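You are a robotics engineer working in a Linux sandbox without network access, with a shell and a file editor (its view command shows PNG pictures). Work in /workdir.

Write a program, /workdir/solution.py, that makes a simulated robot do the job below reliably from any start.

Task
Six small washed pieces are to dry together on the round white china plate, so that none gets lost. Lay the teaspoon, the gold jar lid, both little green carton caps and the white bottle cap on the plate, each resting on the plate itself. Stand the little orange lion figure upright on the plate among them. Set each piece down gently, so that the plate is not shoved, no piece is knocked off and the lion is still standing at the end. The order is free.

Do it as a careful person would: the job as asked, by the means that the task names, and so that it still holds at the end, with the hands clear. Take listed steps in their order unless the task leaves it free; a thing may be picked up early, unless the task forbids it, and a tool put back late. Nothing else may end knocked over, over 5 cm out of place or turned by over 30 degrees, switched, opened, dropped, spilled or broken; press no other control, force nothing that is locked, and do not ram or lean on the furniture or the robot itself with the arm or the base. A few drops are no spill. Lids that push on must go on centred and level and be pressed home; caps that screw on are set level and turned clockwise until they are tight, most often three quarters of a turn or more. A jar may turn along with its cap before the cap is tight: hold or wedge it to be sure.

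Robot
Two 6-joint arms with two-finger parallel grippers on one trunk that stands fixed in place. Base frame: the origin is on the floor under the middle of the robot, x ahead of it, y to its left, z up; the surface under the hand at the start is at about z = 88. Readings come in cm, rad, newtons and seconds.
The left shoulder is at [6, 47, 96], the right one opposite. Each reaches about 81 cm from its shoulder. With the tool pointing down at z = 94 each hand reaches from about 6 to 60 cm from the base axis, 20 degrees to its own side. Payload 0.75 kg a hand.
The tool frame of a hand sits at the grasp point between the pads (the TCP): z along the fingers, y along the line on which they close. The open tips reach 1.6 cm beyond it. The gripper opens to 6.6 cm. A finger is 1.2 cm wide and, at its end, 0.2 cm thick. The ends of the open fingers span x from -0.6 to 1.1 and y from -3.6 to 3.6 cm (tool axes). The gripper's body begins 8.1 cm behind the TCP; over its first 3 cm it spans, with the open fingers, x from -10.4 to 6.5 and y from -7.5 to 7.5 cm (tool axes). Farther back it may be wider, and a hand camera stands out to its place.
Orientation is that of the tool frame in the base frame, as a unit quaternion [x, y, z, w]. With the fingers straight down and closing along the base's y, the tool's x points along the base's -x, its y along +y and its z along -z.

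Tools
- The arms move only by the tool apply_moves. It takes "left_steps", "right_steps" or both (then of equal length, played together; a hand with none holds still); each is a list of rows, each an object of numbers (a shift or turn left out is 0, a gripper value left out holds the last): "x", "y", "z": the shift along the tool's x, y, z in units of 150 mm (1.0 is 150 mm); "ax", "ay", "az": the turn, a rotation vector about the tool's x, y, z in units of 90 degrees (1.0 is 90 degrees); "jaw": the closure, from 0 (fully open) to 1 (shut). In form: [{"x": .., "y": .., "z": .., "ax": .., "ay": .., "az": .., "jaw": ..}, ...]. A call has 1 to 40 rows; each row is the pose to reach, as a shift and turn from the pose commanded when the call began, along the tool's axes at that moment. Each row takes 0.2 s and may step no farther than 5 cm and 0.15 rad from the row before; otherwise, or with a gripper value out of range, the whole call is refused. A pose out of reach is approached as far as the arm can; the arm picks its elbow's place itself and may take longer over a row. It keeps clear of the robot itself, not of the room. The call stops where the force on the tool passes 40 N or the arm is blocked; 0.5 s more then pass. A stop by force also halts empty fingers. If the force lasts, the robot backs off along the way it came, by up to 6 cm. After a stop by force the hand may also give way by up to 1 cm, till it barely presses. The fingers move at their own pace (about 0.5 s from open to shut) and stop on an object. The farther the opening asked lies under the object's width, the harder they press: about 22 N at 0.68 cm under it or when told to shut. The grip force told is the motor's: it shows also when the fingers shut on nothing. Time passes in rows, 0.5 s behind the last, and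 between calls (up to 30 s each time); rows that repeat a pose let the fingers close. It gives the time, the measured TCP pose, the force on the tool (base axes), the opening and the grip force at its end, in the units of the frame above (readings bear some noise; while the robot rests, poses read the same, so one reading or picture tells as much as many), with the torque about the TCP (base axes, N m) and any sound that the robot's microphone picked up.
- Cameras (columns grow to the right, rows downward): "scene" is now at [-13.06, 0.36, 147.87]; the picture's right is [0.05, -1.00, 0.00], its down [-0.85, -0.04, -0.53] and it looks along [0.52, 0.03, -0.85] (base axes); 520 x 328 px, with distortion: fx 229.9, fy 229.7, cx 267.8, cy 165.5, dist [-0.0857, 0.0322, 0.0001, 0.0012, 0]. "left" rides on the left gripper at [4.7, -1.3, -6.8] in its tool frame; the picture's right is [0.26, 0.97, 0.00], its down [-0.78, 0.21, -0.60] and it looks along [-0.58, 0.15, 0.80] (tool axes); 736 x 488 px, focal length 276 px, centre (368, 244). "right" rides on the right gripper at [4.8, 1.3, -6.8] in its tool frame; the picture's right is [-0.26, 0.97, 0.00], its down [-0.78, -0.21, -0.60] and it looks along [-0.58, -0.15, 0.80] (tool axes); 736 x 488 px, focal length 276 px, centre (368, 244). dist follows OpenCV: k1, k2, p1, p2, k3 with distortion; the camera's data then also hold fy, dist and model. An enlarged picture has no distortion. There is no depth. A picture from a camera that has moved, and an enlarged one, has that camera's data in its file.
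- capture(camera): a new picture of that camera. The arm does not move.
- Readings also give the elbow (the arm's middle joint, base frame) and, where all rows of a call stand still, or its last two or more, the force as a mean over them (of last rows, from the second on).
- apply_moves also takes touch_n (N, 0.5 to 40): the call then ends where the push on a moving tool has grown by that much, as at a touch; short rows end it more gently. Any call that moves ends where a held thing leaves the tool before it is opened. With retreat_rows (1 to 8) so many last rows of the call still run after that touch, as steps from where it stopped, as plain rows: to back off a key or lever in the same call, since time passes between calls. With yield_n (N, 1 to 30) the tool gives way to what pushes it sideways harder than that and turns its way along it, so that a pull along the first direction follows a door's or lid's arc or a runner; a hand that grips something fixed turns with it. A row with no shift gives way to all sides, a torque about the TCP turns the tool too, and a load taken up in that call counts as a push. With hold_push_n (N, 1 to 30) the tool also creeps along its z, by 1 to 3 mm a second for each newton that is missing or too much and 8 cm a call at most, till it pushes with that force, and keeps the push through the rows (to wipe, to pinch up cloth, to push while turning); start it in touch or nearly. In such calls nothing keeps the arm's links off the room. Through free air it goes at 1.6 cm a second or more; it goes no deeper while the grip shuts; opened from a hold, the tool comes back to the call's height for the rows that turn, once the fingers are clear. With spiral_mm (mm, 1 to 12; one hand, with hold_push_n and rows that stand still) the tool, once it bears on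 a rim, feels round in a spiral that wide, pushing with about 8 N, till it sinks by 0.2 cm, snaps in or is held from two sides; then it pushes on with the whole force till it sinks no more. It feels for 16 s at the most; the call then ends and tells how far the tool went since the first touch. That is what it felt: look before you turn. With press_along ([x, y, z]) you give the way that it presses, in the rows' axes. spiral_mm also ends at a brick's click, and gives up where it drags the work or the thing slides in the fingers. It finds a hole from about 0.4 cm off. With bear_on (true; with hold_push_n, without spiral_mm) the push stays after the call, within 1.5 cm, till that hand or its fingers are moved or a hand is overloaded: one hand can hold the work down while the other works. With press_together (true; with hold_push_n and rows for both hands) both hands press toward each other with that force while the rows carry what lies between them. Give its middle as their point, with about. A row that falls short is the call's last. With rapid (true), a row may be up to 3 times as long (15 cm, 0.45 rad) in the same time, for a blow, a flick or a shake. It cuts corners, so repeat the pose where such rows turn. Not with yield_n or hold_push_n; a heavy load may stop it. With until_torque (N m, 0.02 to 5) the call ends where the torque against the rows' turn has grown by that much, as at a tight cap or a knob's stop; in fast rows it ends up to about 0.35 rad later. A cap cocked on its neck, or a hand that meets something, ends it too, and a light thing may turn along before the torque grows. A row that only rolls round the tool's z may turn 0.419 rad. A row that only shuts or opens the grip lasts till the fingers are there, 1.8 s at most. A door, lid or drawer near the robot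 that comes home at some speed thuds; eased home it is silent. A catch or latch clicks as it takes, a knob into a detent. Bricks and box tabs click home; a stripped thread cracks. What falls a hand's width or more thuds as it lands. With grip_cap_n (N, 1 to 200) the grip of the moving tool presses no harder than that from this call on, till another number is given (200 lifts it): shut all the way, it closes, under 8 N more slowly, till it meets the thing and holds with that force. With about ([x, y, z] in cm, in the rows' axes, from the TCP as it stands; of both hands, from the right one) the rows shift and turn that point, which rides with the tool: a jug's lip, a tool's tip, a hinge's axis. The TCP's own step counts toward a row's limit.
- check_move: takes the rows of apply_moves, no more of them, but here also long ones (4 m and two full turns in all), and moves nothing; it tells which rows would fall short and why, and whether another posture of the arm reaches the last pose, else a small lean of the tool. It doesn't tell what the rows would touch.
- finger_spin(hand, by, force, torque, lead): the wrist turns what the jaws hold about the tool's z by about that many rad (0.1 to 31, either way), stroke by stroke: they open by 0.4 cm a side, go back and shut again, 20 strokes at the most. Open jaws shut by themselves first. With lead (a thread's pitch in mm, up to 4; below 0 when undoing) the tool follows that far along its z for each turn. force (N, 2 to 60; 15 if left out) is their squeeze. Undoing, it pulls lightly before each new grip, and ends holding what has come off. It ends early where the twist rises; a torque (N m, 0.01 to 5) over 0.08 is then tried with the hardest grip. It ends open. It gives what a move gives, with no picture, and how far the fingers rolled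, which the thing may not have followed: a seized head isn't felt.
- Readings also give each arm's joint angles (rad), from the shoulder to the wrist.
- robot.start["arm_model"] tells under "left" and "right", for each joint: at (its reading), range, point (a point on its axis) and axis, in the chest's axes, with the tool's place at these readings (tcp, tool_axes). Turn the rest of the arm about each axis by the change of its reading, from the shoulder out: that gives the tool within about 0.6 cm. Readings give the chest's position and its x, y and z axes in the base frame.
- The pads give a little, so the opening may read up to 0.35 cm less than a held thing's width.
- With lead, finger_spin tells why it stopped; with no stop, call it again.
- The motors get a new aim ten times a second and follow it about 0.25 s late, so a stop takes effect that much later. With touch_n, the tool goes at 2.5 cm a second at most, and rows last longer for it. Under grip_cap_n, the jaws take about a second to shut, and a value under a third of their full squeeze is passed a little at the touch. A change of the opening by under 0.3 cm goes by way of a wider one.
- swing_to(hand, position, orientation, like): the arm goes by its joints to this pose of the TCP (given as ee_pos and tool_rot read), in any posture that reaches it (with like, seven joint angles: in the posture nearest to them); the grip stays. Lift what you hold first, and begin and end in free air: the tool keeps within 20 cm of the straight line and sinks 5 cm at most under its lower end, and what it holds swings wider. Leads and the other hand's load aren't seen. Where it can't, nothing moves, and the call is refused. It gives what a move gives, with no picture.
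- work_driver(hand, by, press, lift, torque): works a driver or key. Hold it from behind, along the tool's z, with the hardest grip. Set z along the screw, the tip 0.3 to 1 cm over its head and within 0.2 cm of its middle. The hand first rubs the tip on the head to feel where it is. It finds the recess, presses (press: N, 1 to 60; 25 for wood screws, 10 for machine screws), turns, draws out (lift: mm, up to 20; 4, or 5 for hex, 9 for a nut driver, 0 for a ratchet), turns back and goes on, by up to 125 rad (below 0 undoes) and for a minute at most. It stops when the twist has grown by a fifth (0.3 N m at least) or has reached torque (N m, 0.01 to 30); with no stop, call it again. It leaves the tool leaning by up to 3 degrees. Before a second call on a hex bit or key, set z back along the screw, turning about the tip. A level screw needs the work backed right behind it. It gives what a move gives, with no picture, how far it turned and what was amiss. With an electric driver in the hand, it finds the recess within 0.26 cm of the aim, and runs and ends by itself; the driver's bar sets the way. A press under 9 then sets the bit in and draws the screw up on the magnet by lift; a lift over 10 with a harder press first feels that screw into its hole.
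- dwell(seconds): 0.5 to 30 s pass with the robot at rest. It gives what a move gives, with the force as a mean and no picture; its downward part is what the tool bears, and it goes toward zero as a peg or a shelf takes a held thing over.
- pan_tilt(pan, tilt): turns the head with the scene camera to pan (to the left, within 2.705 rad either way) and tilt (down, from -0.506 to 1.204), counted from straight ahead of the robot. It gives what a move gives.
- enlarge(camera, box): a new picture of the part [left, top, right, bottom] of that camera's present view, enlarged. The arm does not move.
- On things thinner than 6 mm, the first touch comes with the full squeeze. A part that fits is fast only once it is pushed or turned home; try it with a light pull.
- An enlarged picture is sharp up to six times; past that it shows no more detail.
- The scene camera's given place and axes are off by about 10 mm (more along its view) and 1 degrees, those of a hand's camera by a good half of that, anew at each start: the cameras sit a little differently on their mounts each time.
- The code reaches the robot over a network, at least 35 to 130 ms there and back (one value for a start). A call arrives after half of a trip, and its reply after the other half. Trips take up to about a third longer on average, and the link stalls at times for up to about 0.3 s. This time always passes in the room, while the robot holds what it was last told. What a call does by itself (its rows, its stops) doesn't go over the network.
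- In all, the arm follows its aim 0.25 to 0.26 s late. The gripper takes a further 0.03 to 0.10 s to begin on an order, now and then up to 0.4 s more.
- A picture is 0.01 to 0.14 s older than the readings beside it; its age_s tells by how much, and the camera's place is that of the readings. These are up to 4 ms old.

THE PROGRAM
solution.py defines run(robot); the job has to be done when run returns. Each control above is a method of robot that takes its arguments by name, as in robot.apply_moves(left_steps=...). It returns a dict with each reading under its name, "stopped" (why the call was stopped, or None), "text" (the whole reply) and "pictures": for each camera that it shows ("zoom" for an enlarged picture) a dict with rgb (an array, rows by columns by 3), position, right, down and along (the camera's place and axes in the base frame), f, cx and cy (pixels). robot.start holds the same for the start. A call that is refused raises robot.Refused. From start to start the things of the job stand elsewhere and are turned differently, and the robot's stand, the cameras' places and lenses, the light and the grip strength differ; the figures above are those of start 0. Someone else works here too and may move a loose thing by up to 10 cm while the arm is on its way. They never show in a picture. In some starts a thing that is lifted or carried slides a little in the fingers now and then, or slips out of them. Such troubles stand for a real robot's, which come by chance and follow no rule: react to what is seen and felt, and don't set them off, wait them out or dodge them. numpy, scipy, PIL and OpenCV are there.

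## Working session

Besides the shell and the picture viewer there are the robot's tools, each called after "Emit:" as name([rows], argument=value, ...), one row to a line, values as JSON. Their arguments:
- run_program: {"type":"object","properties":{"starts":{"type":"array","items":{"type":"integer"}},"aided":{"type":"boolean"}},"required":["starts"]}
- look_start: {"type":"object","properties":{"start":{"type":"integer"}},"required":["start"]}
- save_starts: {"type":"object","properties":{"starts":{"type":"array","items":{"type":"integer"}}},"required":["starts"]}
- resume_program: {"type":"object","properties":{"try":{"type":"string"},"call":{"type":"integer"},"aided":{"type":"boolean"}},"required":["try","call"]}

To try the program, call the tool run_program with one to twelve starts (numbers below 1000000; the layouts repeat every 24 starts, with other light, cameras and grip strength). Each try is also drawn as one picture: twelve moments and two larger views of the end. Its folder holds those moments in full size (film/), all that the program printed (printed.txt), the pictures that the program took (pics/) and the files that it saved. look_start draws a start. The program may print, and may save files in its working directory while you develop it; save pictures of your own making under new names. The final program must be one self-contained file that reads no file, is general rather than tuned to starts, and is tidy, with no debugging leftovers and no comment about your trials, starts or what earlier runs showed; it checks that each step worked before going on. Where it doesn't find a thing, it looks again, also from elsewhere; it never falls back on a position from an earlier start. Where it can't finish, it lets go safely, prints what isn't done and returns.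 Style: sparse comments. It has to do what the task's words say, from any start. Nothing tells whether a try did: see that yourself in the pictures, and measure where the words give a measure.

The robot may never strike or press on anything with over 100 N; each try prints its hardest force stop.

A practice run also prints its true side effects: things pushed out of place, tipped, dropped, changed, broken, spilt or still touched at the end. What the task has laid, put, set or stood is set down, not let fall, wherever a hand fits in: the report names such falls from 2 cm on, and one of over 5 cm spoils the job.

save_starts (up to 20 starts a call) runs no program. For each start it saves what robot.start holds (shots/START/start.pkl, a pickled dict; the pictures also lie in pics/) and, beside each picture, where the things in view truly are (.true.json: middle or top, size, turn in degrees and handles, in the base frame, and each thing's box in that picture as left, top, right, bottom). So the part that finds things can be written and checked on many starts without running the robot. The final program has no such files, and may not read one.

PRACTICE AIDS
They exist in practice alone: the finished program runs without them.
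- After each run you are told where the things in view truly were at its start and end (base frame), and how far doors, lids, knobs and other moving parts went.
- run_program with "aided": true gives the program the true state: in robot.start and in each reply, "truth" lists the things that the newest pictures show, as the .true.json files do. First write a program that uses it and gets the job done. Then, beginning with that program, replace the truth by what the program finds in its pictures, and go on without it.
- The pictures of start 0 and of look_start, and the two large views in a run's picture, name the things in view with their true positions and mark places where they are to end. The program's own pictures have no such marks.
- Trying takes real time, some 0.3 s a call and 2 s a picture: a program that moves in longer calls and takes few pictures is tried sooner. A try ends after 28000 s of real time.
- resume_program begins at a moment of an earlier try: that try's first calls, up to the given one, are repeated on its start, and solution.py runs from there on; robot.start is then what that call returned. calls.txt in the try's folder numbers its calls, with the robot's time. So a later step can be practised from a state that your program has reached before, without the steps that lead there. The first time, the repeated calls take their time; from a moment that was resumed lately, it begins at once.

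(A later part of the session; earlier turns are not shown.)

```bash
cd /workdir; cat src/e_cal.py src/f_arm.py src/g_plan.py
```

```text
def finger_outline(shot):
    X, normals = shot.outline(shot.fingers(-2.5))
    near_tip = (X - shot.hand[0]) @ shot.hand[1][:, 2] > -1.0
    return X[near_tip], normals[near_tip]


def find_fingers(eye, shots):
    """Shift a hand camera's mount until the fingertips lie where every picture is dark."""
    shot = shots[0]
    dark = (np.max([s.rgb.mean(2) for s in shots], 0) < 0.45).astype(np.float32)
    X, normals = finger_outline(shot)
    shifts = np.stack(np.meshgrid(*(np.arange(-k, k, 0.15) for k in (1.8, 1.8, 3.0))), -1).reshape(-1, 3)
    uv = shot.project(X[::2] - (shifts @ shot.R.T)[:, None])
    score = (shot.sample(dark, uv - 5 * normals[::2]) - shot.sample(dark, uv + 5 * normals[::2])).mean(1)
    eye.x[3:6] += shifts[np.argmax(score - 0.003 * (shifts ** 2).sum(1))]


def rough_sighting(shot, thing):
    middle, near = thing.middle(), []
    if shot.q is None:
        near = [shot.project(middle)]
    elif thing.kind.hues:
        near = [uv for uv in blobs(shot, thing.kind) if apart(shot.ground(uv, middle[2]), middle) < 7]
    if len(near) != 1:
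        return np.zeros((0, 3)), np.zeros((0, 2)), np.zeros((0, 2))
    return np.array([middle] * 2), np.array(near * 2), np.eye(2)


def calibrate(shots, things):
    """Fit all cameras, the arms' geometry and the things' places to the pictures together.
    Gives each camera's median misfit in pixels."""
    eyes = list(dict.fromkeys(s.eye for s in shots))
    first = dict(zip(eyes, np.cumsum([0] + [len(e.x) for e in eyes])))
    spread = np.hstack([e.spread for e in eyes] + [np.full(2 * len(things), 10.0)])
    base = len(spread) - 2 * len(things)
    for eye in eyes:
        if isinstance(eye, HandEye):
            find_fingers(eye, [s for s in shots if s.eye is eye])
    for shot in shots:
        shot.update()
    for span in (None, 10, 6, 3, 2, 2):
        terms = []
        for shot in shots:
            shot.mask_fingers()
            if shot.q is not None:
                X, uv, normals, _ = shot.edges(*finger_outline(shot), DARK, span or 10, 0.15, masked=False)
                terms.append((shot, None, (X - shot.hand[0]) @ shot.hand[1], uv, normals))
            for k, thing in enumerate(things):
                if span:
                    X, uv, normals, _ = shot.edges(*shot.outline(thing.parts()), thing.kind.channel, span)
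                else:
                    X, uv, normals = rough_sighting(shot, thing)
                terms.append((shot, k, X - thing.pos, uv, normals))
        for scale in [span / 4] * 2 if span else [40, 20, 10, 5, 3]:
            rows, residuals, misfits = [], [], {eye: [] for eye in eyes}
            for shot, k, own, uv, normals in terms:
                X = shot.hand[0] + own @ shot.hand[1].T if k is None else things[k].pos + own
                r, g = shot.misfit(X, uv, normals)
                row, slopes = np.zeros((len(r), len(spread))), shot.eye.slopes(shot, X, g)
                if k is None:
                    slopes[:, 6:] = 0
                else:
                    row[:, base + 2 * k:base + 2 * k + 2] = g[:, :2]
                    misfits[shot.eye].extend(np.abs(r))
                row[:, first[shot.eye]:first[shot.eye] + len(shot.eye.x)] = slopes
                rows.append(row)
                residuals.append(r)
            x = np.hstack([e.x for e in eyes] + [np.zeros(2 * len(things))])
            step = robust_step(np.vstack(rows), np.hstack(residuals), scale, x, spread)
            for eye in eyes:
                eye.x += step[first[eye]:first[eye] + len(eye.x)]
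            for thing, move in zip(things, step[base:].reshape(-1, 2)):
                thing.pos[:2] += move
            for shot in shots:
                shot.update()
    return {eye: np.median(m) if len(m) > 100 else np.inf for eye, m in misfits.items()}


class Trouble(Exception):
    """A step did not work, and the counter has to be looked at anew."""


OPEN = 6.6
REACH = 57.3


class Arm:
    """One arm. A pose is x, y, z, heading and lean of the true tool. Each joint follows its
    order only outside a band of friction and sag, which is allowed for and learnt on the way."""

    def __init__(self, robot, side):
        self.robot, self.side = robot, side
        self.sign = 1 if side == "left" else -1
        self.chain = Chain(robot.start["arm_model"][side], np.array(robot.start["chest position"]))
        self.eye = HandEye(self.chain)
        self.home = np.array([25.0, 41.0 * self.sign, 113.0, -0.3 * self.sign, 0.0])
        self.learnt = np.zeros((2, 6))
        self.pose = self.order = self.held = None
        self.jaw, self.lost_track = 0.0, True
        self.read(robot.start)

    def read(self, reply):
        self.q = np.array(reply[self.side + "_joint angles"])[JOINTS]
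        self.gap = reply[self.side + "_finger_gap"]

    def where(self):
        return self.eye.tool(self.q)

    def picture(self):
        return self.robot.capture(camera=self.side)["pictures"][self.side]

    def look(self):
        return self.eye.shot(self.picture(), self.q, self.gap)

    def radial(self, p):
        return bearing(p[:2] - self.chain.shoulder[:2])

    def distance(self, p):
        return apart(p, self.chain.shoulder)

    def overreach(self, pose, reach=REACH):
        """How far the wrist would lie beyond its comfortable reach, and in which direction."""
        wrist = pose[:3] - 20 * tool(*pose[3:])[:, 2] - self.chain.shoulder
        return np.hypot(*wrist[:2]) - np.sqrt(reach ** 2 - wrist[2] ** 2), flat(bearing(wrist))

    def drawn_in(self, pose, reach=REACH):
        excess, direction = self.overreach(pose, reach)
        return np.r_[pose[:3] - max(excess, 0.0) * direction, pose[3:]]

    def can_take(self, pose):
        if self.overreach(pose)[0] > 1e-6:
            return False
        guess = np.array([-self.radial(pose), 0.2, 1.3, 0.0, 1.5, wrap(pose[3] - self.radial(pose))])
        q = self.eye.joints(pose[:3], tool(*pose[3:]), guess)
        return q is not None and bool(np.all((q > self.chain.range[:, 0] + 0.08) & (q < self.chain.range[:, 1] - 0.08)))

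    def between(self, a, b, share):
        """A pose on the straight way from a to b, the wrist rolling evenly."""
        pose = a + share * (b - a)
        twists = [wrap(end[3] - self.radial(end)) for end in (a, b)]
        pose[3] = self.radial(pose) + twists[0] + share * (twists[1] - twists[0])
        return pose

    def band(self, q):
        """Joint angle less order for each joint while it rises and while it falls."""
        reach = self.distance(self.chain.forward(q)[3][4])
        middle = np.array([0, 0.52 * reach, 7, 0, 2.5, 0]) / 1000
        half = np.array([3, 0.42 * reach, 8, 2.5, 3, 3]) / 1000
        rising, falling = np.array([middle - half, middle + half]) + self.learnt
        return rising, np.maximum(falling, rising)

    def send(self, orders, **options):
        orders, path = list(orders), [self.order]
        for order in orders:
            steps = 1
            (p0, R0), (p1, R1) = (self.chain.forward(o)[:2] for o in (path[-1], order))
            steps += int(max(np.linalg.norm(p1 - p0) / 4.6, np.linalg.norm(rotvec(R0.T @ R1)) / 0.14))
            path += list(np.linspace(path[-1], order, steps + 1)[1:])
        for k in range(1, len(path), 40):
            p0, R0 = self.chain.forward(self.order)[:2]
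            rows = []
            for order in path[k:k + 40]:
                p, R = self.chain.forward(order)[:2]
                values = np.r_[R0.T @ (p - p0) / 15, rotvec(R0.T @ R) / (np.pi / 2), self.jaw]
                rows.append(dict(zip(("x", "y", "z", "ax", "ay", "az", "jaw"), values.tolist())))
            reply = self.robot.apply_moves(**{self.side + "_steps": rows}, **options)
            self.read(reply)
            self.order = order
            if reply["stopped"]:
                self.order, self.lost_track = self.q, True
                self.pose[:3] = self.where()[0]
                raise Trouble(f"the {self.side} arm was stopped: {reply['stopped']}")

    def glide(self, *poses, pace=2.5):
        """Go through the poses, easing in and out of each. Gives what is left to go."""
        q, lag, orders = self.q, self.q - self.order, []
        start = np.r_[self.where()[0], self.pose[3:]]
        for pose in poses:
            turn = np.abs(self.between(start, pose, 1e-3) - self.between(start, pose, 0))[3:].sum() * 1e3
            n = 2 + int(1.5 * max(np.linalg.norm(pose[:3] - start[:3]) / pace, turn / 0.1))
            for t in np.arange(1, n + 1) / n:
                step = self.drawn_in(self.between(start, pose, t * t * (3 - 2 * t)), REACH + 1.0)
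                target = self.eye.joints(step[:3], tool(*step[3:]), q)
                if target is None:
                    raise Trouble(f"the {self.side} arm can't go there")
                rising, falling = self.band(target)
                lag = np.clip(lag - 8 * (target - q), rising, falling)
                q = target
                orders.append(q - lag)
            start = pose
        self.pose = np.array(poses[-1], float)
        self.send(orders + orders[-1:])
        slid = np.array([lag == rising, lag == falling]) * [0.3, 0.4, 0.3, 0, 0, 0]
        self.learnt += slid * np.clip(self.q - q, -0.01, 0.01)
        self.learnt = np.clip(self.learnt, -0.015, 0.015)
        dev('glide', self.side, self.pose[:3] - self.where()[0], (self.q - q) * 1000, self.learnt * 1000)  # dev
        return self.pose[:3] - self.where()[0]

    def settle(self, pose, across, other, tries=4):
        """Go to a pose, to within `across` along the fingers' closing line and `other` otherwise."""
        for _ in range(tries):
            error = np.abs(self.glide(pose, pace=1.5) @ tool(pose[3]))
            if np.all(error < [other, across, other]):
                break

    def sink(self, depth, step):
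        """Lower the tool in small steps. Tells whether it came to rest on something first."""
        lag, R = self.q - self.order, tool(*self.pose[3:])
        start = self.where()[0]
        q, behind = self.q, [0.0]
        for drop in np.arange(step, depth + step / 2, step):
            target = self.eye.joints(np.r_[self.pose[:2], start[2] - drop], R, q)
            if target is None:
                break
            rising, falling = self.band(target)
            lag, q = np.clip(lag - 30 * (target - q), np.minimum(rising, lag), np.maximum(falling, lag)), target
            self.send([q - lag] * 2)
            self.pose[2] = self.where()[0][2]
            behind.append(self.pose[2] - (start[2] - drop))
            dev('sink', self.side, drop, self.pose[2], behind[-1])  # dev
            if behind[-1] - min(behind) > max(0.35, self.distance(start) ** 2 / 5500):
                return True
        return False

    def relax(self):
        """Take the strain off the joints, so that the tool stays where it is."""
        self.send([self.q - np.mean(self.band(self.q), 0)])

    def set_gap(self, gap, **options):
        self.jaw = float(np.clip(1 - gap / OPEN, 0, 1))
        self.send([self.order] * 2, **options)

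    def go_home(self):
        """Swing to the resting pose, which also makes the order known again."""
        p, R = self.home[:3], tool(*self.home[3:])
        self.read(self.robot.swing_to(hand=self.side, position=p.tolist(),
                                      orientation=Rotation.from_matrix(R).as_quat().tolist()))
        self.order, self.pose, self.lost_track = self.chain.inverse(p, R, self.q), self.home.copy(), False


LEANS = (0.0, 0.15, 0.3, 0.4, 0.5, 0.58, 0.65)
TWISTS = np.arange(-1.8, 1.81, 0.3)
TRAVEL = COUNTER + 7.0


def box(x, y, z, n):
    return np.array(list(itertools.product(*(np.linspace(*span, k) for span, k in zip((x, y, z), n)))))


PALM = np.vstack([box((-3.3, 3.3), (-7.5, 7.5), (-10, -7.5), (3, 9, 2)),
                  box((4.4, 6.6), (-2.6, 2.6), (-9.2, -6.6), (3, 5, 2)),
                  box((-10.5, -4), (-2.3, 2.3), (-13.5, -9.7), (4, 3, 2)),
                  box((-3.2, 3.2), (-3.2, 3.2), (-24, -12), (2, 2, 4))])


def hand_points(gap):
    """Points on the outside of the gripper, in the tool frame."""
    fingers = [box((-0.5 - 0.3 * back, 0.7 + 0.3 * back), (gap / 2, gap / 2 + 0.25 + 0.42 * back),
                   (1.6 - back,) * 2, (3, 2, 1)) for back in (0, 0.6, 1.2, 2, 3, 4, 5, 6, 7.5)]
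    return np.vstack(fingers + [f * [1, -1, 1] for f in fingers] + [PALM])


def columns(things):
    """Things as upright cylinders: x, y, radius and top."""
    rows = [np.c_[t.discs(), np.full(len(t.kind.discs), t.middle()[2] + t.kind.height / 2)] for t in things]
    return np.vstack(rows + [np.zeros((1, 4))])


def clearance(points, poses, obstacles):
    X = np.vstack([pose[:3] + points @ tool(*pose[3:]).T for pose in poses])
    beside = np.hypot(X[:, :1] - obstacles[:, 0], X[:, 1:2] - obstacles[:, 1]) - obstacles[:, 2]
    over = X[:, 2:] - obstacles[:, 3]
    tall = obstacles[:, 3] > TRAVEL
    return (np.maximum(beside, over) - 0.7 * tall).min()


def tip_height(pose):
    return pose[2] - 1.6 * np.cos(pose[4]) - 0.7 * np.sin(pose[4]) if pose[4] > 0 else \
        pose[2] - 1.6 * np.cos(pose[4]) + 0.4 * np.sin(pose[4])


def raised(pose, rise):
    return pose + [0, 0, rise, 0, 0]


def at_height(pose, tips):
    return raised(pose, tips - tip_height(pose))


def grasp_pose(thing, heading, lean, floor):
    kind = thing.kind
    p = thing.pos + thing.R @ kind.grip - tool(heading, lean) @ [0.15, 0, 1.6 - kind.depth]
    pose = np.r_[p, heading, lean]
    return at_height(pose, max(tip_height(pose), floor + 0.25))


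def best_grasp(arm, thing, headings, lean, gap, obstacles):
    """The cost and heading of the easiest clear pose with the fingers round a thing."""
    points, options = hand_points(gap), []
    for heading in headings:
        pose = grasp_pose(thing, heading, lean, thing.pos[2])
        if arm.overreach(raised(pose, 1.0))[0] < 0:
            room = clearance(points, [pose, arm.drawn_in(raised(pose, 4))], obstacles)
            if room > 0.1:
                twist = wrap(heading - arm.radial(pose))
                options.append((0.3 * twist ** 2 + 2 * max(0.0, 1.2 - room) ** 2, heading, pose))
    return next(((cost, heading) for cost, heading, pose in sorted(options, key=lambda o: o[0])
                 if arm.can_take(pose)), None)


@dataclass
class Plan:
    cost: float
    arm: Arm
    piece: Thing
    goal: Thing
    heading: float
    lean: float
    gap: float


def around(arm, thing):
    return arm.radial(thing.pos) + TWISTS


def plan_transfer(arm, piece, goal, others):
    """How one arm can take a piece to its goal, with the same lean at both ends; or None."""
    width, plans = piece.kind.width, []
    obstacles = [columns(t for t in others if t.kind is not PLATE or apart(t.pos, end.pos) > 9.5)
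                 for end in (piece, goal)]
    if piece.kind is SPOON:
        choices = [([piece.yaw() + flip], [goal.yaw() + flip]) for flip in (0, np.pi)]
    else:
        choices = [(around(arm, piece), around(arm, goal))]
    for slack in (2.0, 1.0):
        gap = min(OPEN, width + slack)
        for lean, (taking, putting) in itertools.product(LEANS, choices):
            put = best_grasp(arm, goal, putting, lean, min(OPEN, width + 1.0), obstacles[1])
            take = put and best_grasp(arm, piece, taking, lean, gap, obstacles[0])
            if take:
                plans.append(Plan(take[0] + put[0] + 2 * lean + 2 - slack, arm, piece, goal, take[1], lean, gap))
        if plans:
            break
    return min(plans, key=lambda plan: plan.cost, default=None)


def route(arm, start, end, points, obstacles):
    """The cost and the poses of the shortest clear way, straight or by one corner."""
    way = end[:3] - start[:3]
    aside = np.r_[flat(bearing(way) + np.pi / 2), 0, 0]
    ways = [[end]] + [[arm.drawn_in(arm.between(start, end, share) + offset * aside), end]
                      for offset in (4, -4, 8, -8, 13, -13) for share in (0.5, 0.15, 0.85)]
    best = None
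    for poses in ways:
        legs = list(zip([start] + poses, poses))
        length = sum(np.linalg.norm(b[:3] - a[:3]) for a, b in legs)
        if best and length > best[0] or min(arm.distance(p) for p in poses) < 18:
            continue
        room = clearance(points, [arm.between(a, b, t) for a, b in legs
                                  for t in np.linspace(0, 1, 3 + int(apart(a, b) / 1.5))], obstacles)
        cost = length + 40 * max(0.0, 1.2 - room) + 1000 * (room < 0)
        if best is None or cost < best[0]:
            best = cost, poses
    return best


def arrange(plate, placed, waiting, arms):
    """Goals on the plate for the waiting pieces: apart from each other, near the middle, the lion
    on the flat, and each within easy reach of the arm that goes with it."""
    fixed = np.vstack([t.discs() for t in placed] + [np.zeros((0, 3))]) - np.r_[plate.pos[:2], 0]
    owner = np.repeat(np.arange(len(waiting)), [len(t.kind.discs) for t in waiting])
    along, radius = np.vstack([t.kind.discs for t in waiting]).T
    group = np.r_[owner, np.full(len(fixed), -1)]
    i, j = np.nonzero(np.triu(group[:, None] != group))
    radii = np.r_[radius, fixed[:, 2]]
    shoulders = np.array([arm.chain.shoulder[:2] for arm in arms]) - plate.pos[:2]
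    lion, spoon = (np.array([t.kind is kind for t in waiting]) for kind in (LION, SPOON))
    facing = np.array([arm.radial(plate.pos) + np.pi * (np.cos(t.yaw() - arm.radial(t.pos)) < 0)
                       for t, arm in zip(waiting, arms)])

    def strain(x):
        xy, yaw = x[:-1].reshape(-1, 2), x[-1]
        centres = xy[owner] + along[:, None] * flat(yaw)[:2]
        every = np.vstack([centres, fixed[:, :2]])
        gaps = np.linalg.norm(every[i] - every[j], axis=1) - radii[i] - radii[j]
        outer = np.linalg.norm(centres, axis=1) + radius
        reach = np.linalg.norm(xy - shoulders, axis=1)
        far = np.clip((reach - 55) / 8, 0.3, 1.5)
        return np.maximum(0, np.r_[1.5 * (1.5 - gaps), 4 * (0.9 - gaps), 0.3 * (outer - 6.3) / (1 + spoon[owner]),
                                   4 * (outer - 8.8), 2 * lion * (np.linalg.norm(xy, axis=1) - 4.0),
                                   0.06 * (reach - 55), 0.7 * (reach - 64.5),
                                   1.2 * spoon * far * np.abs(wrap(yaw - facing))])

    rng = np.random.default_rng(0)
    tries = [least_squares(strain, np.r_[rng.uniform(-5, 5, 2 * len(waiting)), facing[spoon].sum() + rng.normal(0, 0.5)],
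                           max_nfev=25, ftol=1e-3) for _ in range(24)]
    x = min(tries, key=lambda r: r.cost).x
    goals = [Thing(t.kind, plate.pos + np.r_[xy, 0], rot(x[-1] * UP)) for t, xy in zip(waiting, x[:-1].reshape(-1, 2))]
    for goal in goals:
        goal.pos[2] = touching_height(goal, plate)
    return goals


def touching_height(thing, plate):
    """The height of a thing's foot when its lowest point meets the plate or the counter."""
    X = np.vstack(thing.parts() if thing.kind is not WHITE else [thing.pos + lathe([(1.7, 0)]) @ thing.R.T])
    r = np.hypot(*(X[:, :2] - plate.pos[:2]).T)
    return thing.pos[2] + (COUNTER + np.where(r < 10, dish(r), 0) - X[:, 2]).max()
```

```bash
cd /workdir; cat src/h_job.py; cat dev/tail.py dev/build.py dev/lib.py
```

```text
class Job:
    def __init__(self, robot):
        self.robot = robot
        self.head = HeadEye()
        self.arms = [Arm(robot, side) for side in ("left", "right")]
        self.plate, self.tall, self.pieces, self.tiles = None, [], [], []

    def things(self, but=None):
        return [t for t in [self.plate] + self.tall + self.pieces if t is not None and t is not but]

    def aim_head(self, pan, tilt):
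        self.robot.pan_tilt(pan=pan, tilt=tilt)
        self.view = Shot(self.robot.capture(camera="scene")["pictures"]["scene"], self.head)

    def zoom(self, x, y, top):
        uv = self.view.project(box(x, y, (COUNTER, top), (2, 2, 2)))
        middle = (uv.min(0) + uv.max(0)) / 2
        half = (np.ptp(uv, axis=0) / self.view.size).max() * self.view.size / 2
        frame = np.r_[np.maximum(middle - half, 0), np.minimum(middle + half, self.view.size)]
        return Shot(self.robot.enlarge(camera="scene", box=frame.tolist())["pictures"]["zoom"], self.head)

    def head_tiles(self):
        return [self.zoom((21, 70), (y - 20, y + 20), COUNTER + 2) for y in (28, 0, -27)]

    def recognise(self, shots):
        self.plate = next(iter(find(shots, PLATE, 1)), None)
        self.pieces = []
        for kind, count in PIECES.items():
            self.pieces += find(shots, kind, count, self.plate, self.tall)
        return self.plate is not None and len(self.pieces) == sum(PIECES.values())

    def survey(self):
        self.tall = tall_things(self.zoom((24, 70), (-38, 42), COUNTER + 27))
        self.tiles = self.head_tiles()
        self.recognise(self.tiles)
        dev('survey', self)  # dev

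    def calibration_views(self, arm):
        near = min((t for t in self.pieces + [self.plate] if t.kind in (GREEN, WHITE, GOLD, PLATE)),
                   key=lambda t: abs(arm.distance(t.pos) - 42))
        middle = (near.pos + self.plate.pos) / 2
        views = []
        for aim, twist, lean, z, back in ((near.pos, 0, 0, 107, 2), (middle, 0.9, 0, 104, 3), (middle, -0.9, 0, 104, 3),
                                          (middle, -1.1, 0.5, 102, 9), (self.plate.pos, 0, 0.55, 99, 6),
                                          (middle, 1.1, 0.5, 102, 9), (near.pos, 0, 0, 99, 0)):
            heading = arm.radial(aim) + twist * arm.sign
            pose = arm.drawn_in(np.r_[(aim - back * flat(heading))[:2], z, heading, lean], REACH - 2)
            while clearance(hand_points(OPEN), [pose], columns(self.tall)) < 4:
                pose[0] -= 1
            self.travel(arm, pose, hand_points(OPEN), self.tall)
            views.append((arm.q, arm.picture()))
        self.park(arm)
        arm.eye.learn_mount(views)
        return [arm.eye.shot(picture, q, OPEN) for q, picture in views]

    def calibrate(self):
        before = [t for t in self.pieces + [self.plate] if t.kind in (GREEN, WHITE, GOLD, PLATE)]
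        shots = [shot for arm in self.arms for shot in self.calibration_views(arm)]
        self.survey()
        still = [t for t in before if any(u.kind is t.kind and apart(u.pos, t.pos) < 0.4 for u in self.things())]
        misfit = calibrate(shots + self.tiles, still)
        dev('calibrated', self, list(misfit.values()), len(still))  # dev
        self.view.update()
        self.recognise(self.tiles)

    def travel(self, arm, pose, points, things):
        cost, poses = route(arm, arm.pose, pose, points, columns(things))
        if cost > 1000:
            raise Trouble(f"no clear way for the {arm.side} arm")
        arm.glide(*poses)

    def park(self, arm):
        if tip_height(arm.pose) < TRAVEL - 0.5:
            arm.glide(arm.drawn_in(at_height(arm.pose, TRAVEL)), pace=1.5)
        arm.glide(*route(arm, arm.pose, arm.home, hand_points(OPEN), columns(self.tall))[1])
        if arm.lost_track:
            arm.go_home()

    def on_plate(self, piece):
        discs = piece.discs()
        return (np.hypot(*(discs[:, :2] - self.plate.pos[:2]).T) + discs[:, 2]).max() < 9.9

    def done(self, piece):
        return self.on_plate(piece)

    def likely_arm(self, piece):
        slack = 1.5 if piece.kind in (SPOON, LION) else 4.5
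        efforts = [max(arm.distance(piece.pos), arm.distance(self.plate.pos) - slack) for arm in self.arms]
        if min(efforts) > 67:
            efforts = [arm.distance(self.plate.pos) for arm in self.arms]
        return self.arms[int(np.argmin(efforts))]

    def goal_for(self, piece, arm):
        placed = [t for t in self.pieces if t is not piece and self.done(t)]
        waiting = [piece] + [t for t in self.pieces if t is not piece and t not in placed]
        return arrange(self.plate, placed, waiting, [arm] + [self.likely_arm(t) for t in waiting[1:]])[0]

    def bare(self, thing):
        """Whether there is plain, free counter under and around a thing."""
        X = np.vstack([np.r_[x, y, COUNTER] + lathe([(0.5 * r, 0), (r + 1.5, 0), (r + 3, 0)], 10)
                       for x, y, r in thing.discs()])
        return all(gap_between(thing, t) > 3 for t in self.things()) and any(
            shot.sample(shot.rgb, shot.project(X)[None]).min() > 0.4 for shot in self.tiles)

    def plan_relay(self, piece):
        """A move to a spot on the counter from which the arm nearer to the plate can go on."""
        second = min(self.arms, key=lambda arm: arm.distance(self.plate.pos))
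        yaws = np.arange(8) * np.pi / 4 if piece.kind is SPOON else [0.0]
        spots = [Thing(piece.kind, np.array([x, y, COUNTER], float), rot(yaw * UP))
                 for x in range(28, 56, 3) for y in range(-24, 28, 3) for yaw in yaws]
        for first in sorted(self.arms, key=lambda arm: arm is second):
            spots.sort(key=lambda s: max(first.distance(s.pos), second.distance(s.pos), 54)
                       + 0.1 * apart(s.pos, piece.pos) + 4 * abs(np.sin(s.yaw() - second.radial(s.pos))))
            for spot in itertools.islice(filter(self.bare, spots), 12):
                plan = plan_transfer(first, piece, spot, self.things(but=piece))
                if plan:
                    return plan
        return None

    def next_plan(self):
        for piece in (t for t in self.pieces if not self.done(t)):
            for arm in sorted(self.arms, key=lambda arm: arm is not self.likely_arm(piece)):
                if arm.distance(piece.pos) < 70:
                    plan = plan_transfer(arm, piece, self.goal_for(piece, arm), self.things(but=piece))
                    if plan:
                        return plan
            plan = self.plan_relay(piece)
            if plan:
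                return plan
        return None

    def sight(self, arm, piece, spans):
        turn = (1e-3, 1e-3, 0.15 if piece.kind in (SPOON, LION) else 1e-3)
        seen = refit(piece, [arm.look()], turn=turn, spans=spans)
        dev('sight', piece, seen)  # dev
        if seen.score < 0.35:
            raise Trouble(f"the {piece.kind.name} is not where it was")
        return seen

    def pick(self, plan):
        arm, piece, kind = plan.arm, plan.piece, plan.piece.kind
        floor = piece.pos[2]

        def aim():
            turned = wrap(piece.yaw() - plan.piece.yaw()) if kind is SPOON else 0.0
            return grasp_pose(piece, plan.heading + turned, plan.lean, floor)

        arm.jaw = 1 - plan.gap / OPEN
        self.travel(arm, arm.drawn_in(at_height(aim(), TRAVEL + 0.5)), hand_points(plan.gap), self.things())
        piece = self.sight(arm, piece, (0.9, 0.5, 0.25, 0.1))
        margin = min(0.25, (plan.gap - kind.width) / 6)
        for _ in range(3):
            arm.settle(arm.drawn_in(at_height(aim(), floor + kind.height + 0.7), REACH + 0.8), margin, 0.35)
            piece = self.sight(arm, piece, (0.4, 0.2, 0.1))
            if abs((aim()[:3] - arm.where()[0]) @ tool(aim()[3])[:, 1]) < 1.5 * margin:
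                break
        arm.glide(raised(aim(), 0.35), pace=0.8)
        arm.sink(arm.where()[0][2] - aim()[2], max(0.1, arm.where()[0][2] - aim()[2]))
        dev('grasp', aim()[:3] - arm.where()[0], aim())  # dev
        if arm.where()[0][2] > aim()[2] + 0.45:
            raise Trouble(f"the fingers don't get round the {kind.name}")
        arm.set_gap(0, grip_cap_n=25)
        dev('gap', arm.gap)  # dev
        p, R = arm.where()
        arm.held = Thing(kind, R.T @ (piece.pos - p) * [1, 0, 1], R.T @ piece.R)
        self.check_grip(arm)

    def check_grip(self, arm):
        kind = arm.held.kind
        if not 0.6 * kind.width - 0.3 < arm.gap < kind.width + 0.7:
            arm.held = None
            raise Trouble(f"the {kind.name} is not in the fingers")

    def carried(self, arm, pose=None):
        p, R = arm.where() if pose is None else (pose[:3], tool(*pose[3:]))
        return Thing(arm.held.kind, p + R @ arm.held.pos, R @ arm.held.R)

    def see_load(self, arm, shot):
        """Measure how the piece lies in the fingers."""
        p, R = shot.hand
        load = Thing(arm.held.kind, p + R @ arm.held.pos, R @ arm.held.R)
        turn = (0.03, 0.2, {LION: 0.3, SPOON: 0.03}.get(load.kind, 1e-3))
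        seen = refit(load, [shot], (0.5, 0.1, 0.4), turn, (0.8, 0.4, 0.2, 0.1), tool(arm.pose[3]))
        dev('load', load, seen)  # dev
        if seen.score > 0.6:
            arm.held = Thing(load.kind, R.T @ (seen.pos - p), R.T @ seen.R)

    def placing_pose(self, arm, goal):
        """The clearest pose that has the held piece level and just touching at its goal."""
        up, kind = arm.held.R[:, 2], goal.kind
        lean = float(np.clip(np.arctan2(-up[0], -up[2]), -0.3, 0.8))
        headings = around(arm, goal)
        if kind is SPOON:
            headings = [goal.yaw() - bearing(tool(0, lean) @ arm.held.R[:, 0]) + turn for turn in (0, -0.1, 0.1)]
        obstacles = columns(t for t in self.things() if t.kind is not PLATE)
        points, options = hand_points(min(OPEN, kind.width + 1.0)), []
        for heading in headings:
            R = tool(heading, lean)
            piece = Thing(kind, goal.pos.copy(), R @ arm.held.R)
            piece.pos[2] = touching_height(piece, self.plate)
            pose = np.r_[piece.pos - R @ arm.held.pos, heading, lean]
            room = clearance(points, [pose, arm.drawn_in(raised(pose, 4))], obstacles)
            cost = (0.3 * wrap(heading - arm.radial(pose)) ** 2 + 2 * max(0.0, 1.2 - room) ** 2
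                    + 20 * max(0.0, 0.1 - room) + 2 * max(0.0, arm.overreach(raised(pose, 1.0))[0]))
            options.append((cost + 0.3 * (kind is SPOON) * abs(heading - headings[0]), arm.drawn_in(pose, REACH + 0.7)))
        return min(options, key=lambda o: o[0])[1]

    def carry(self, arm, pose):
        """Take the held piece to above a pose, as low as the things on the way allow."""
        held = arm.held
        body = np.vstack([held.pos + (lathe([(r, 0), (0, 0)], 10) + [x, 0, 0]) @ held.R.T for x, r in held.kind.discs])
        points, ways = np.vstack([hand_points(arm.gap), body]), []
        for height in (3.4, 4.4):
            start, end = (arm.drawn_in(raised(p, COUNTER + height - self.carried(arm, p).pos[2]), REACH + 0.5)
                          for p in (arm.pose, pose))
            cost, poses = route(arm, start, end, points, columns(self.things()))
            ways.append((cost + 3 * height, [start] + poses))
        poses = min(ways, key=lambda way: way[0])[1]
        arm.glide(poses[0], pace=1.0)
        self.check_grip(arm)
        arm.glide(*poses[1:], pace=2.0)
        self.check_grip(arm)

    def put(self, arm, goal):
        self.carry(arm, self.placing_pose(arm, goal))
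        shot = arm.look()
        self.see_load(arm, shot)
        plate = refit(self.plate, [shot])
        x, y = self.plate.pos[:2]
        wide = self.zoom((x - 20, x + 20), (y - 20, y + 20), COUNTER + 2)
        dev('plate', self.plate, plate, refit(self.plate, [wide]), list(plates(wide)))  # dev
        pose = self.placing_pose(arm, goal)
        arm.settle(raised(pose, 1.5), 0.2, 0.4, 2)
        arm.glide(raised(pose, 0.5), pace=0.6)
        touched = arm.sink(arm.where()[0][2] - pose[2] + 0.45, 0.2)
        dev('put', touched, pose[:3] - arm.where()[0], self.carried(arm), self.plate)  # dev
        self.let_go(arm)

    def let_go(self, arm):
        arm.relax()
        arm.set_gap(arm.gap + 1.3)
        arm.held = None

    def transfer(self, plan):
        dev('plan', plan)  # dev
        arm = plan.arm
        try:
            self.pick(plan)
            self.pieces.remove(plan.piece)
            self.put(arm, plan.goal)
        except Trouble as trouble:
            print(trouble)
            self.let_go(arm)
        self.park(arm)

    def run(self):
        for arm in self.arms:
            arm.go_home()
        self.aim_head(0.0, 0.8)
        self.survey()
        self.calibrate()
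        for _ in range(12):
            plan = self.next_plan()
            if plan is None:
                break
            self.transfer(plan)
            self.survey()


def run(robot):
    Job(robot).run()


import pickle, time, traceback
_LOG, _OUT = [], []
np.set_printoptions(precision=2, suppress=True, linewidth=250)
def _fmt(v):
    if isinstance(v, Thing):
        return '<%s %.2f,%.2f,%.2f yaw%.0f tilt%.0f s%.2f>' % (v.kind.name.split()[0][:5], *v.pos, np.degrees(v.yaw()), np.degrees(np.arccos(min(1, v.R[2, 2]))), v.score)
    if isinstance(v, Job): return ' '.join(_fmt(t) for t in v.things())
    if isinstance(v, Plan): return '%s %s -> %s twist %.2f lean %.2f gap %.1f cost %.2f' % (v.arm.side, _fmt(v.piece), _fmt(v.goal), wrap(v.heading - v.arm.radial(v.piece.pos)), v.lean, v.gap, v.cost)
    if isinstance(v, (float, np.floating)): return '%.2f' % v
    if isinstance(v, (list, tuple)): return '[' + ' '.join(map(_fmt, v)) + ']'
    return str(v).replace('\n', '')
def dev(*a):
    _OUT.append('%3d ' % len(_LOG) + ' '.join(map(_fmt, a)))
class _Rec:
    def __init__(s, robot):
        s.robot, s.start, s.Refused = robot, robot.start, robot.Refused
    def __getattr__(s, name):
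        def call(**kw):
            r = getattr(s.robot, name)(**kw)
            d = dict(r); d['pictures'] = {k: dict(v, rgb=cv2.imencode('.png', v['rgb'])[1]) for k, v in (r.get('pictures') or {}).items()}
            _LOG.append((name, kw, d))
            return r
        return call
_run = run
def run(robot):
    t0 = time.process_time()
    try:
        _run(_Rec(robot))
    except Exception:
        print(traceback.format_exc()[-900:])
    print('calls', len(_LOG), 'cpu %.0f' % (time.process_time() - t0))
    pickle.dump((dict(robot.start), _LOG), open('log.pkl', 'wb'))
    open('dev.txt', 'w').write('\n'.join(_OUT) + '\n')
import glob,sys,re
s=''.join(open(f).read() for f in sorted(glob.glob('/workdir/src/[a-z]_*.py')))
if 'final' in sys.argv: s=''.join(l for l in s.splitlines(True) if not l.rstrip().endswith('# dev'))
else:
    for f in sys.argv[1:]: s+=open(f).read()
    s+=open('/workdir/dev/tail.py').read()
compile(s,'solution.py','exec'); open('/workdir/solution.py','w').write(s); print(len(s.splitlines()),'lines')
import glob,pickle,json,sys,time
for _f in sorted(glob.glob('/workdir/src/[a-z]_*.py')): exec(compile(open(_f).read(),_f,'exec'))
from an import load,montage
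np.set_printoptions(precision=2,suppress=True,linewidth=200)
def show(shot,pts=(),col=(255,0,0),im=None):
    im=np.clip(shot.rgb*200,0,255).astype(np.uint8) if im is None else im
    for u in pts:
        if abs(u).max()<3000: cv2.circle(im,(int(round(u[0])),int(round(u[1]))),0,col,-1)
    return im
def kind_of(t):
    n=t['name']
    return {'side plate':'plate','washing-up liquid cap':'white','teaspoon':'spoon','lion straw topper':'lion','kitchen roll':'roll','spray bottle':'bottle'}.get(n) or (('gold' if t['size'][0]>5 else 'green') if n=='lid' else None)
exec(open('/workdir/dev/tail.py').read().split('class _Rec')[0])
cv2.setNumThreads(1)
def rec(run):
    st,L=pickle.load(open(glob.glob(f'/workdir/runs/{run}/log.pkl')[0],'rb'))
    return st,L
def pic_of(d):
    k,v=list(d['pictures'].items())[0]; return dict(v,rgb=cv2.imdecode(v['rgb'],1))
class End(BaseException): pass
class Fake:
    Refused=RuntimeError
    def __init__(s,run,stop=None):
        s.start,s.L=rec(run); s.i=0; s.stop=stop or len(s.L)
    def __getattr__(s,name):
        def call(**kw):
            if s.i>=s.stop: raise End
            n,k,d=s.L[s.i]; s.i+=1; _LOG.append(0)
            if n!=name: print('diverged at',s.i,n,name); raise End
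            return dict(d,pictures={k:dict(v,rgb=cv2.imdecode(v['rgb'],1)) for k,v in d['pictures'].items()})
        return call
def replay(run,stop=None):
    _LOG.clear(); _OUT.clear(); j=Job(Fake(run,stop))
    try: j.run()
    except End: pass
    return j
def lags(run):
    st,L=rec(run); out=[]; ch={h:Chain(st['arm_model'][h],np.array(st['chest position'])) for h in('left','right')}; cmd={}; last={}
    for i,(n,kw,d) in enumerate(L):
        if n=='swing_to':
            h=kw['hand']; cmd[h]=np.array(kw['position']),Rotation.from_quat(kw['orientation']).as_matrix(); last[h]=np.array(d[h+'_joint angles'])[JOINTS]
        if n=='apply_moves':
            h='left' if 'left_steps' in kw else 'right'; rows=kw[h+'_steps']; r=rows[-1]; p,R=cmd[h]; q=np.array(d[h+'_joint angles'])[JOINTS]
            o0=ch[h].inverse(p,R,last[h]); cmd[h]=p+R@np.array([r['x'],r['y'],r['z']])*15,R@rot(np.array([r['ax'],r['ay'],r['az']])*np.pi/2)
            o=ch[h].inverse(*cmd[h],q); out.append((i+1,h,len(rows),q-last[h],o-o0,q-o,apart(ch[h].forward(q)[3][4],ch[h].shoulder),d)); last[h]=q
    return out
fmt=_fmt; OUT=_OUT
def sets(pat='*',every=1):
    for f in sorted(glob.glob(f'/workdir/dev/set_{pat}.pkl')):
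        x,out=pickle.load(open(f,'rb')); eye=HeadEye(); eye.x=x
        for k,pics,T in (out[:1]+out[2:])[::every]:
            yield f[17:-4],k,[Shot(dict(p,rgb=cv2.imdecode(p['rgb'],1)),eye) for p in pics],T
def crop(shot,X,half=3.2,size=240,pts=None):
    c=shot.project(X); h=half*shot.f/shot.depth(X); k=size/(2*h)
    M=np.array([[k,0,size/2-k*c[0]],[0,k,size/2-k*c[1]]]); im=cv2.warpAffine(np.clip(shot.rgb*200,0,255).astype(np.uint8),M,(size,size),flags=cv2.INTER_CUBIC)
    if pts is not None and len(pts):
        for u in shot.project(pts)@M[:,:2].T+M[:,2]:
            if abs(u).max()<3000: cv2.circle(im,(int(u[0]),int(u[1])),1,(0,0,255),-1)
    return im
def shots_of(j,L,a,b=None):
    out=[]
    for i,(n,k,d) in list(enumerate(L))[:b]:
        if 'left_joint angles' in d:
            for arm in j.arms: arm.read(d)
        if i>=a and d['pictures']:
            if n=='enlarge': out.append((i+1,Shot(pic_of(d),j.head)))
            elif k['camera']!='scene':
                arm=j.arms[k['camera']=='right']; out.append((i+1,arm.eye.shot(pic_of(d),arm.q,arm.gap)))
    return out
def true(L,i,kind):
    for n,k,d in L[:i][::-1]:
        t=[t for t in d.get('truth') or [] if kind_of(t)==kind]
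        if t: return t[0]
```

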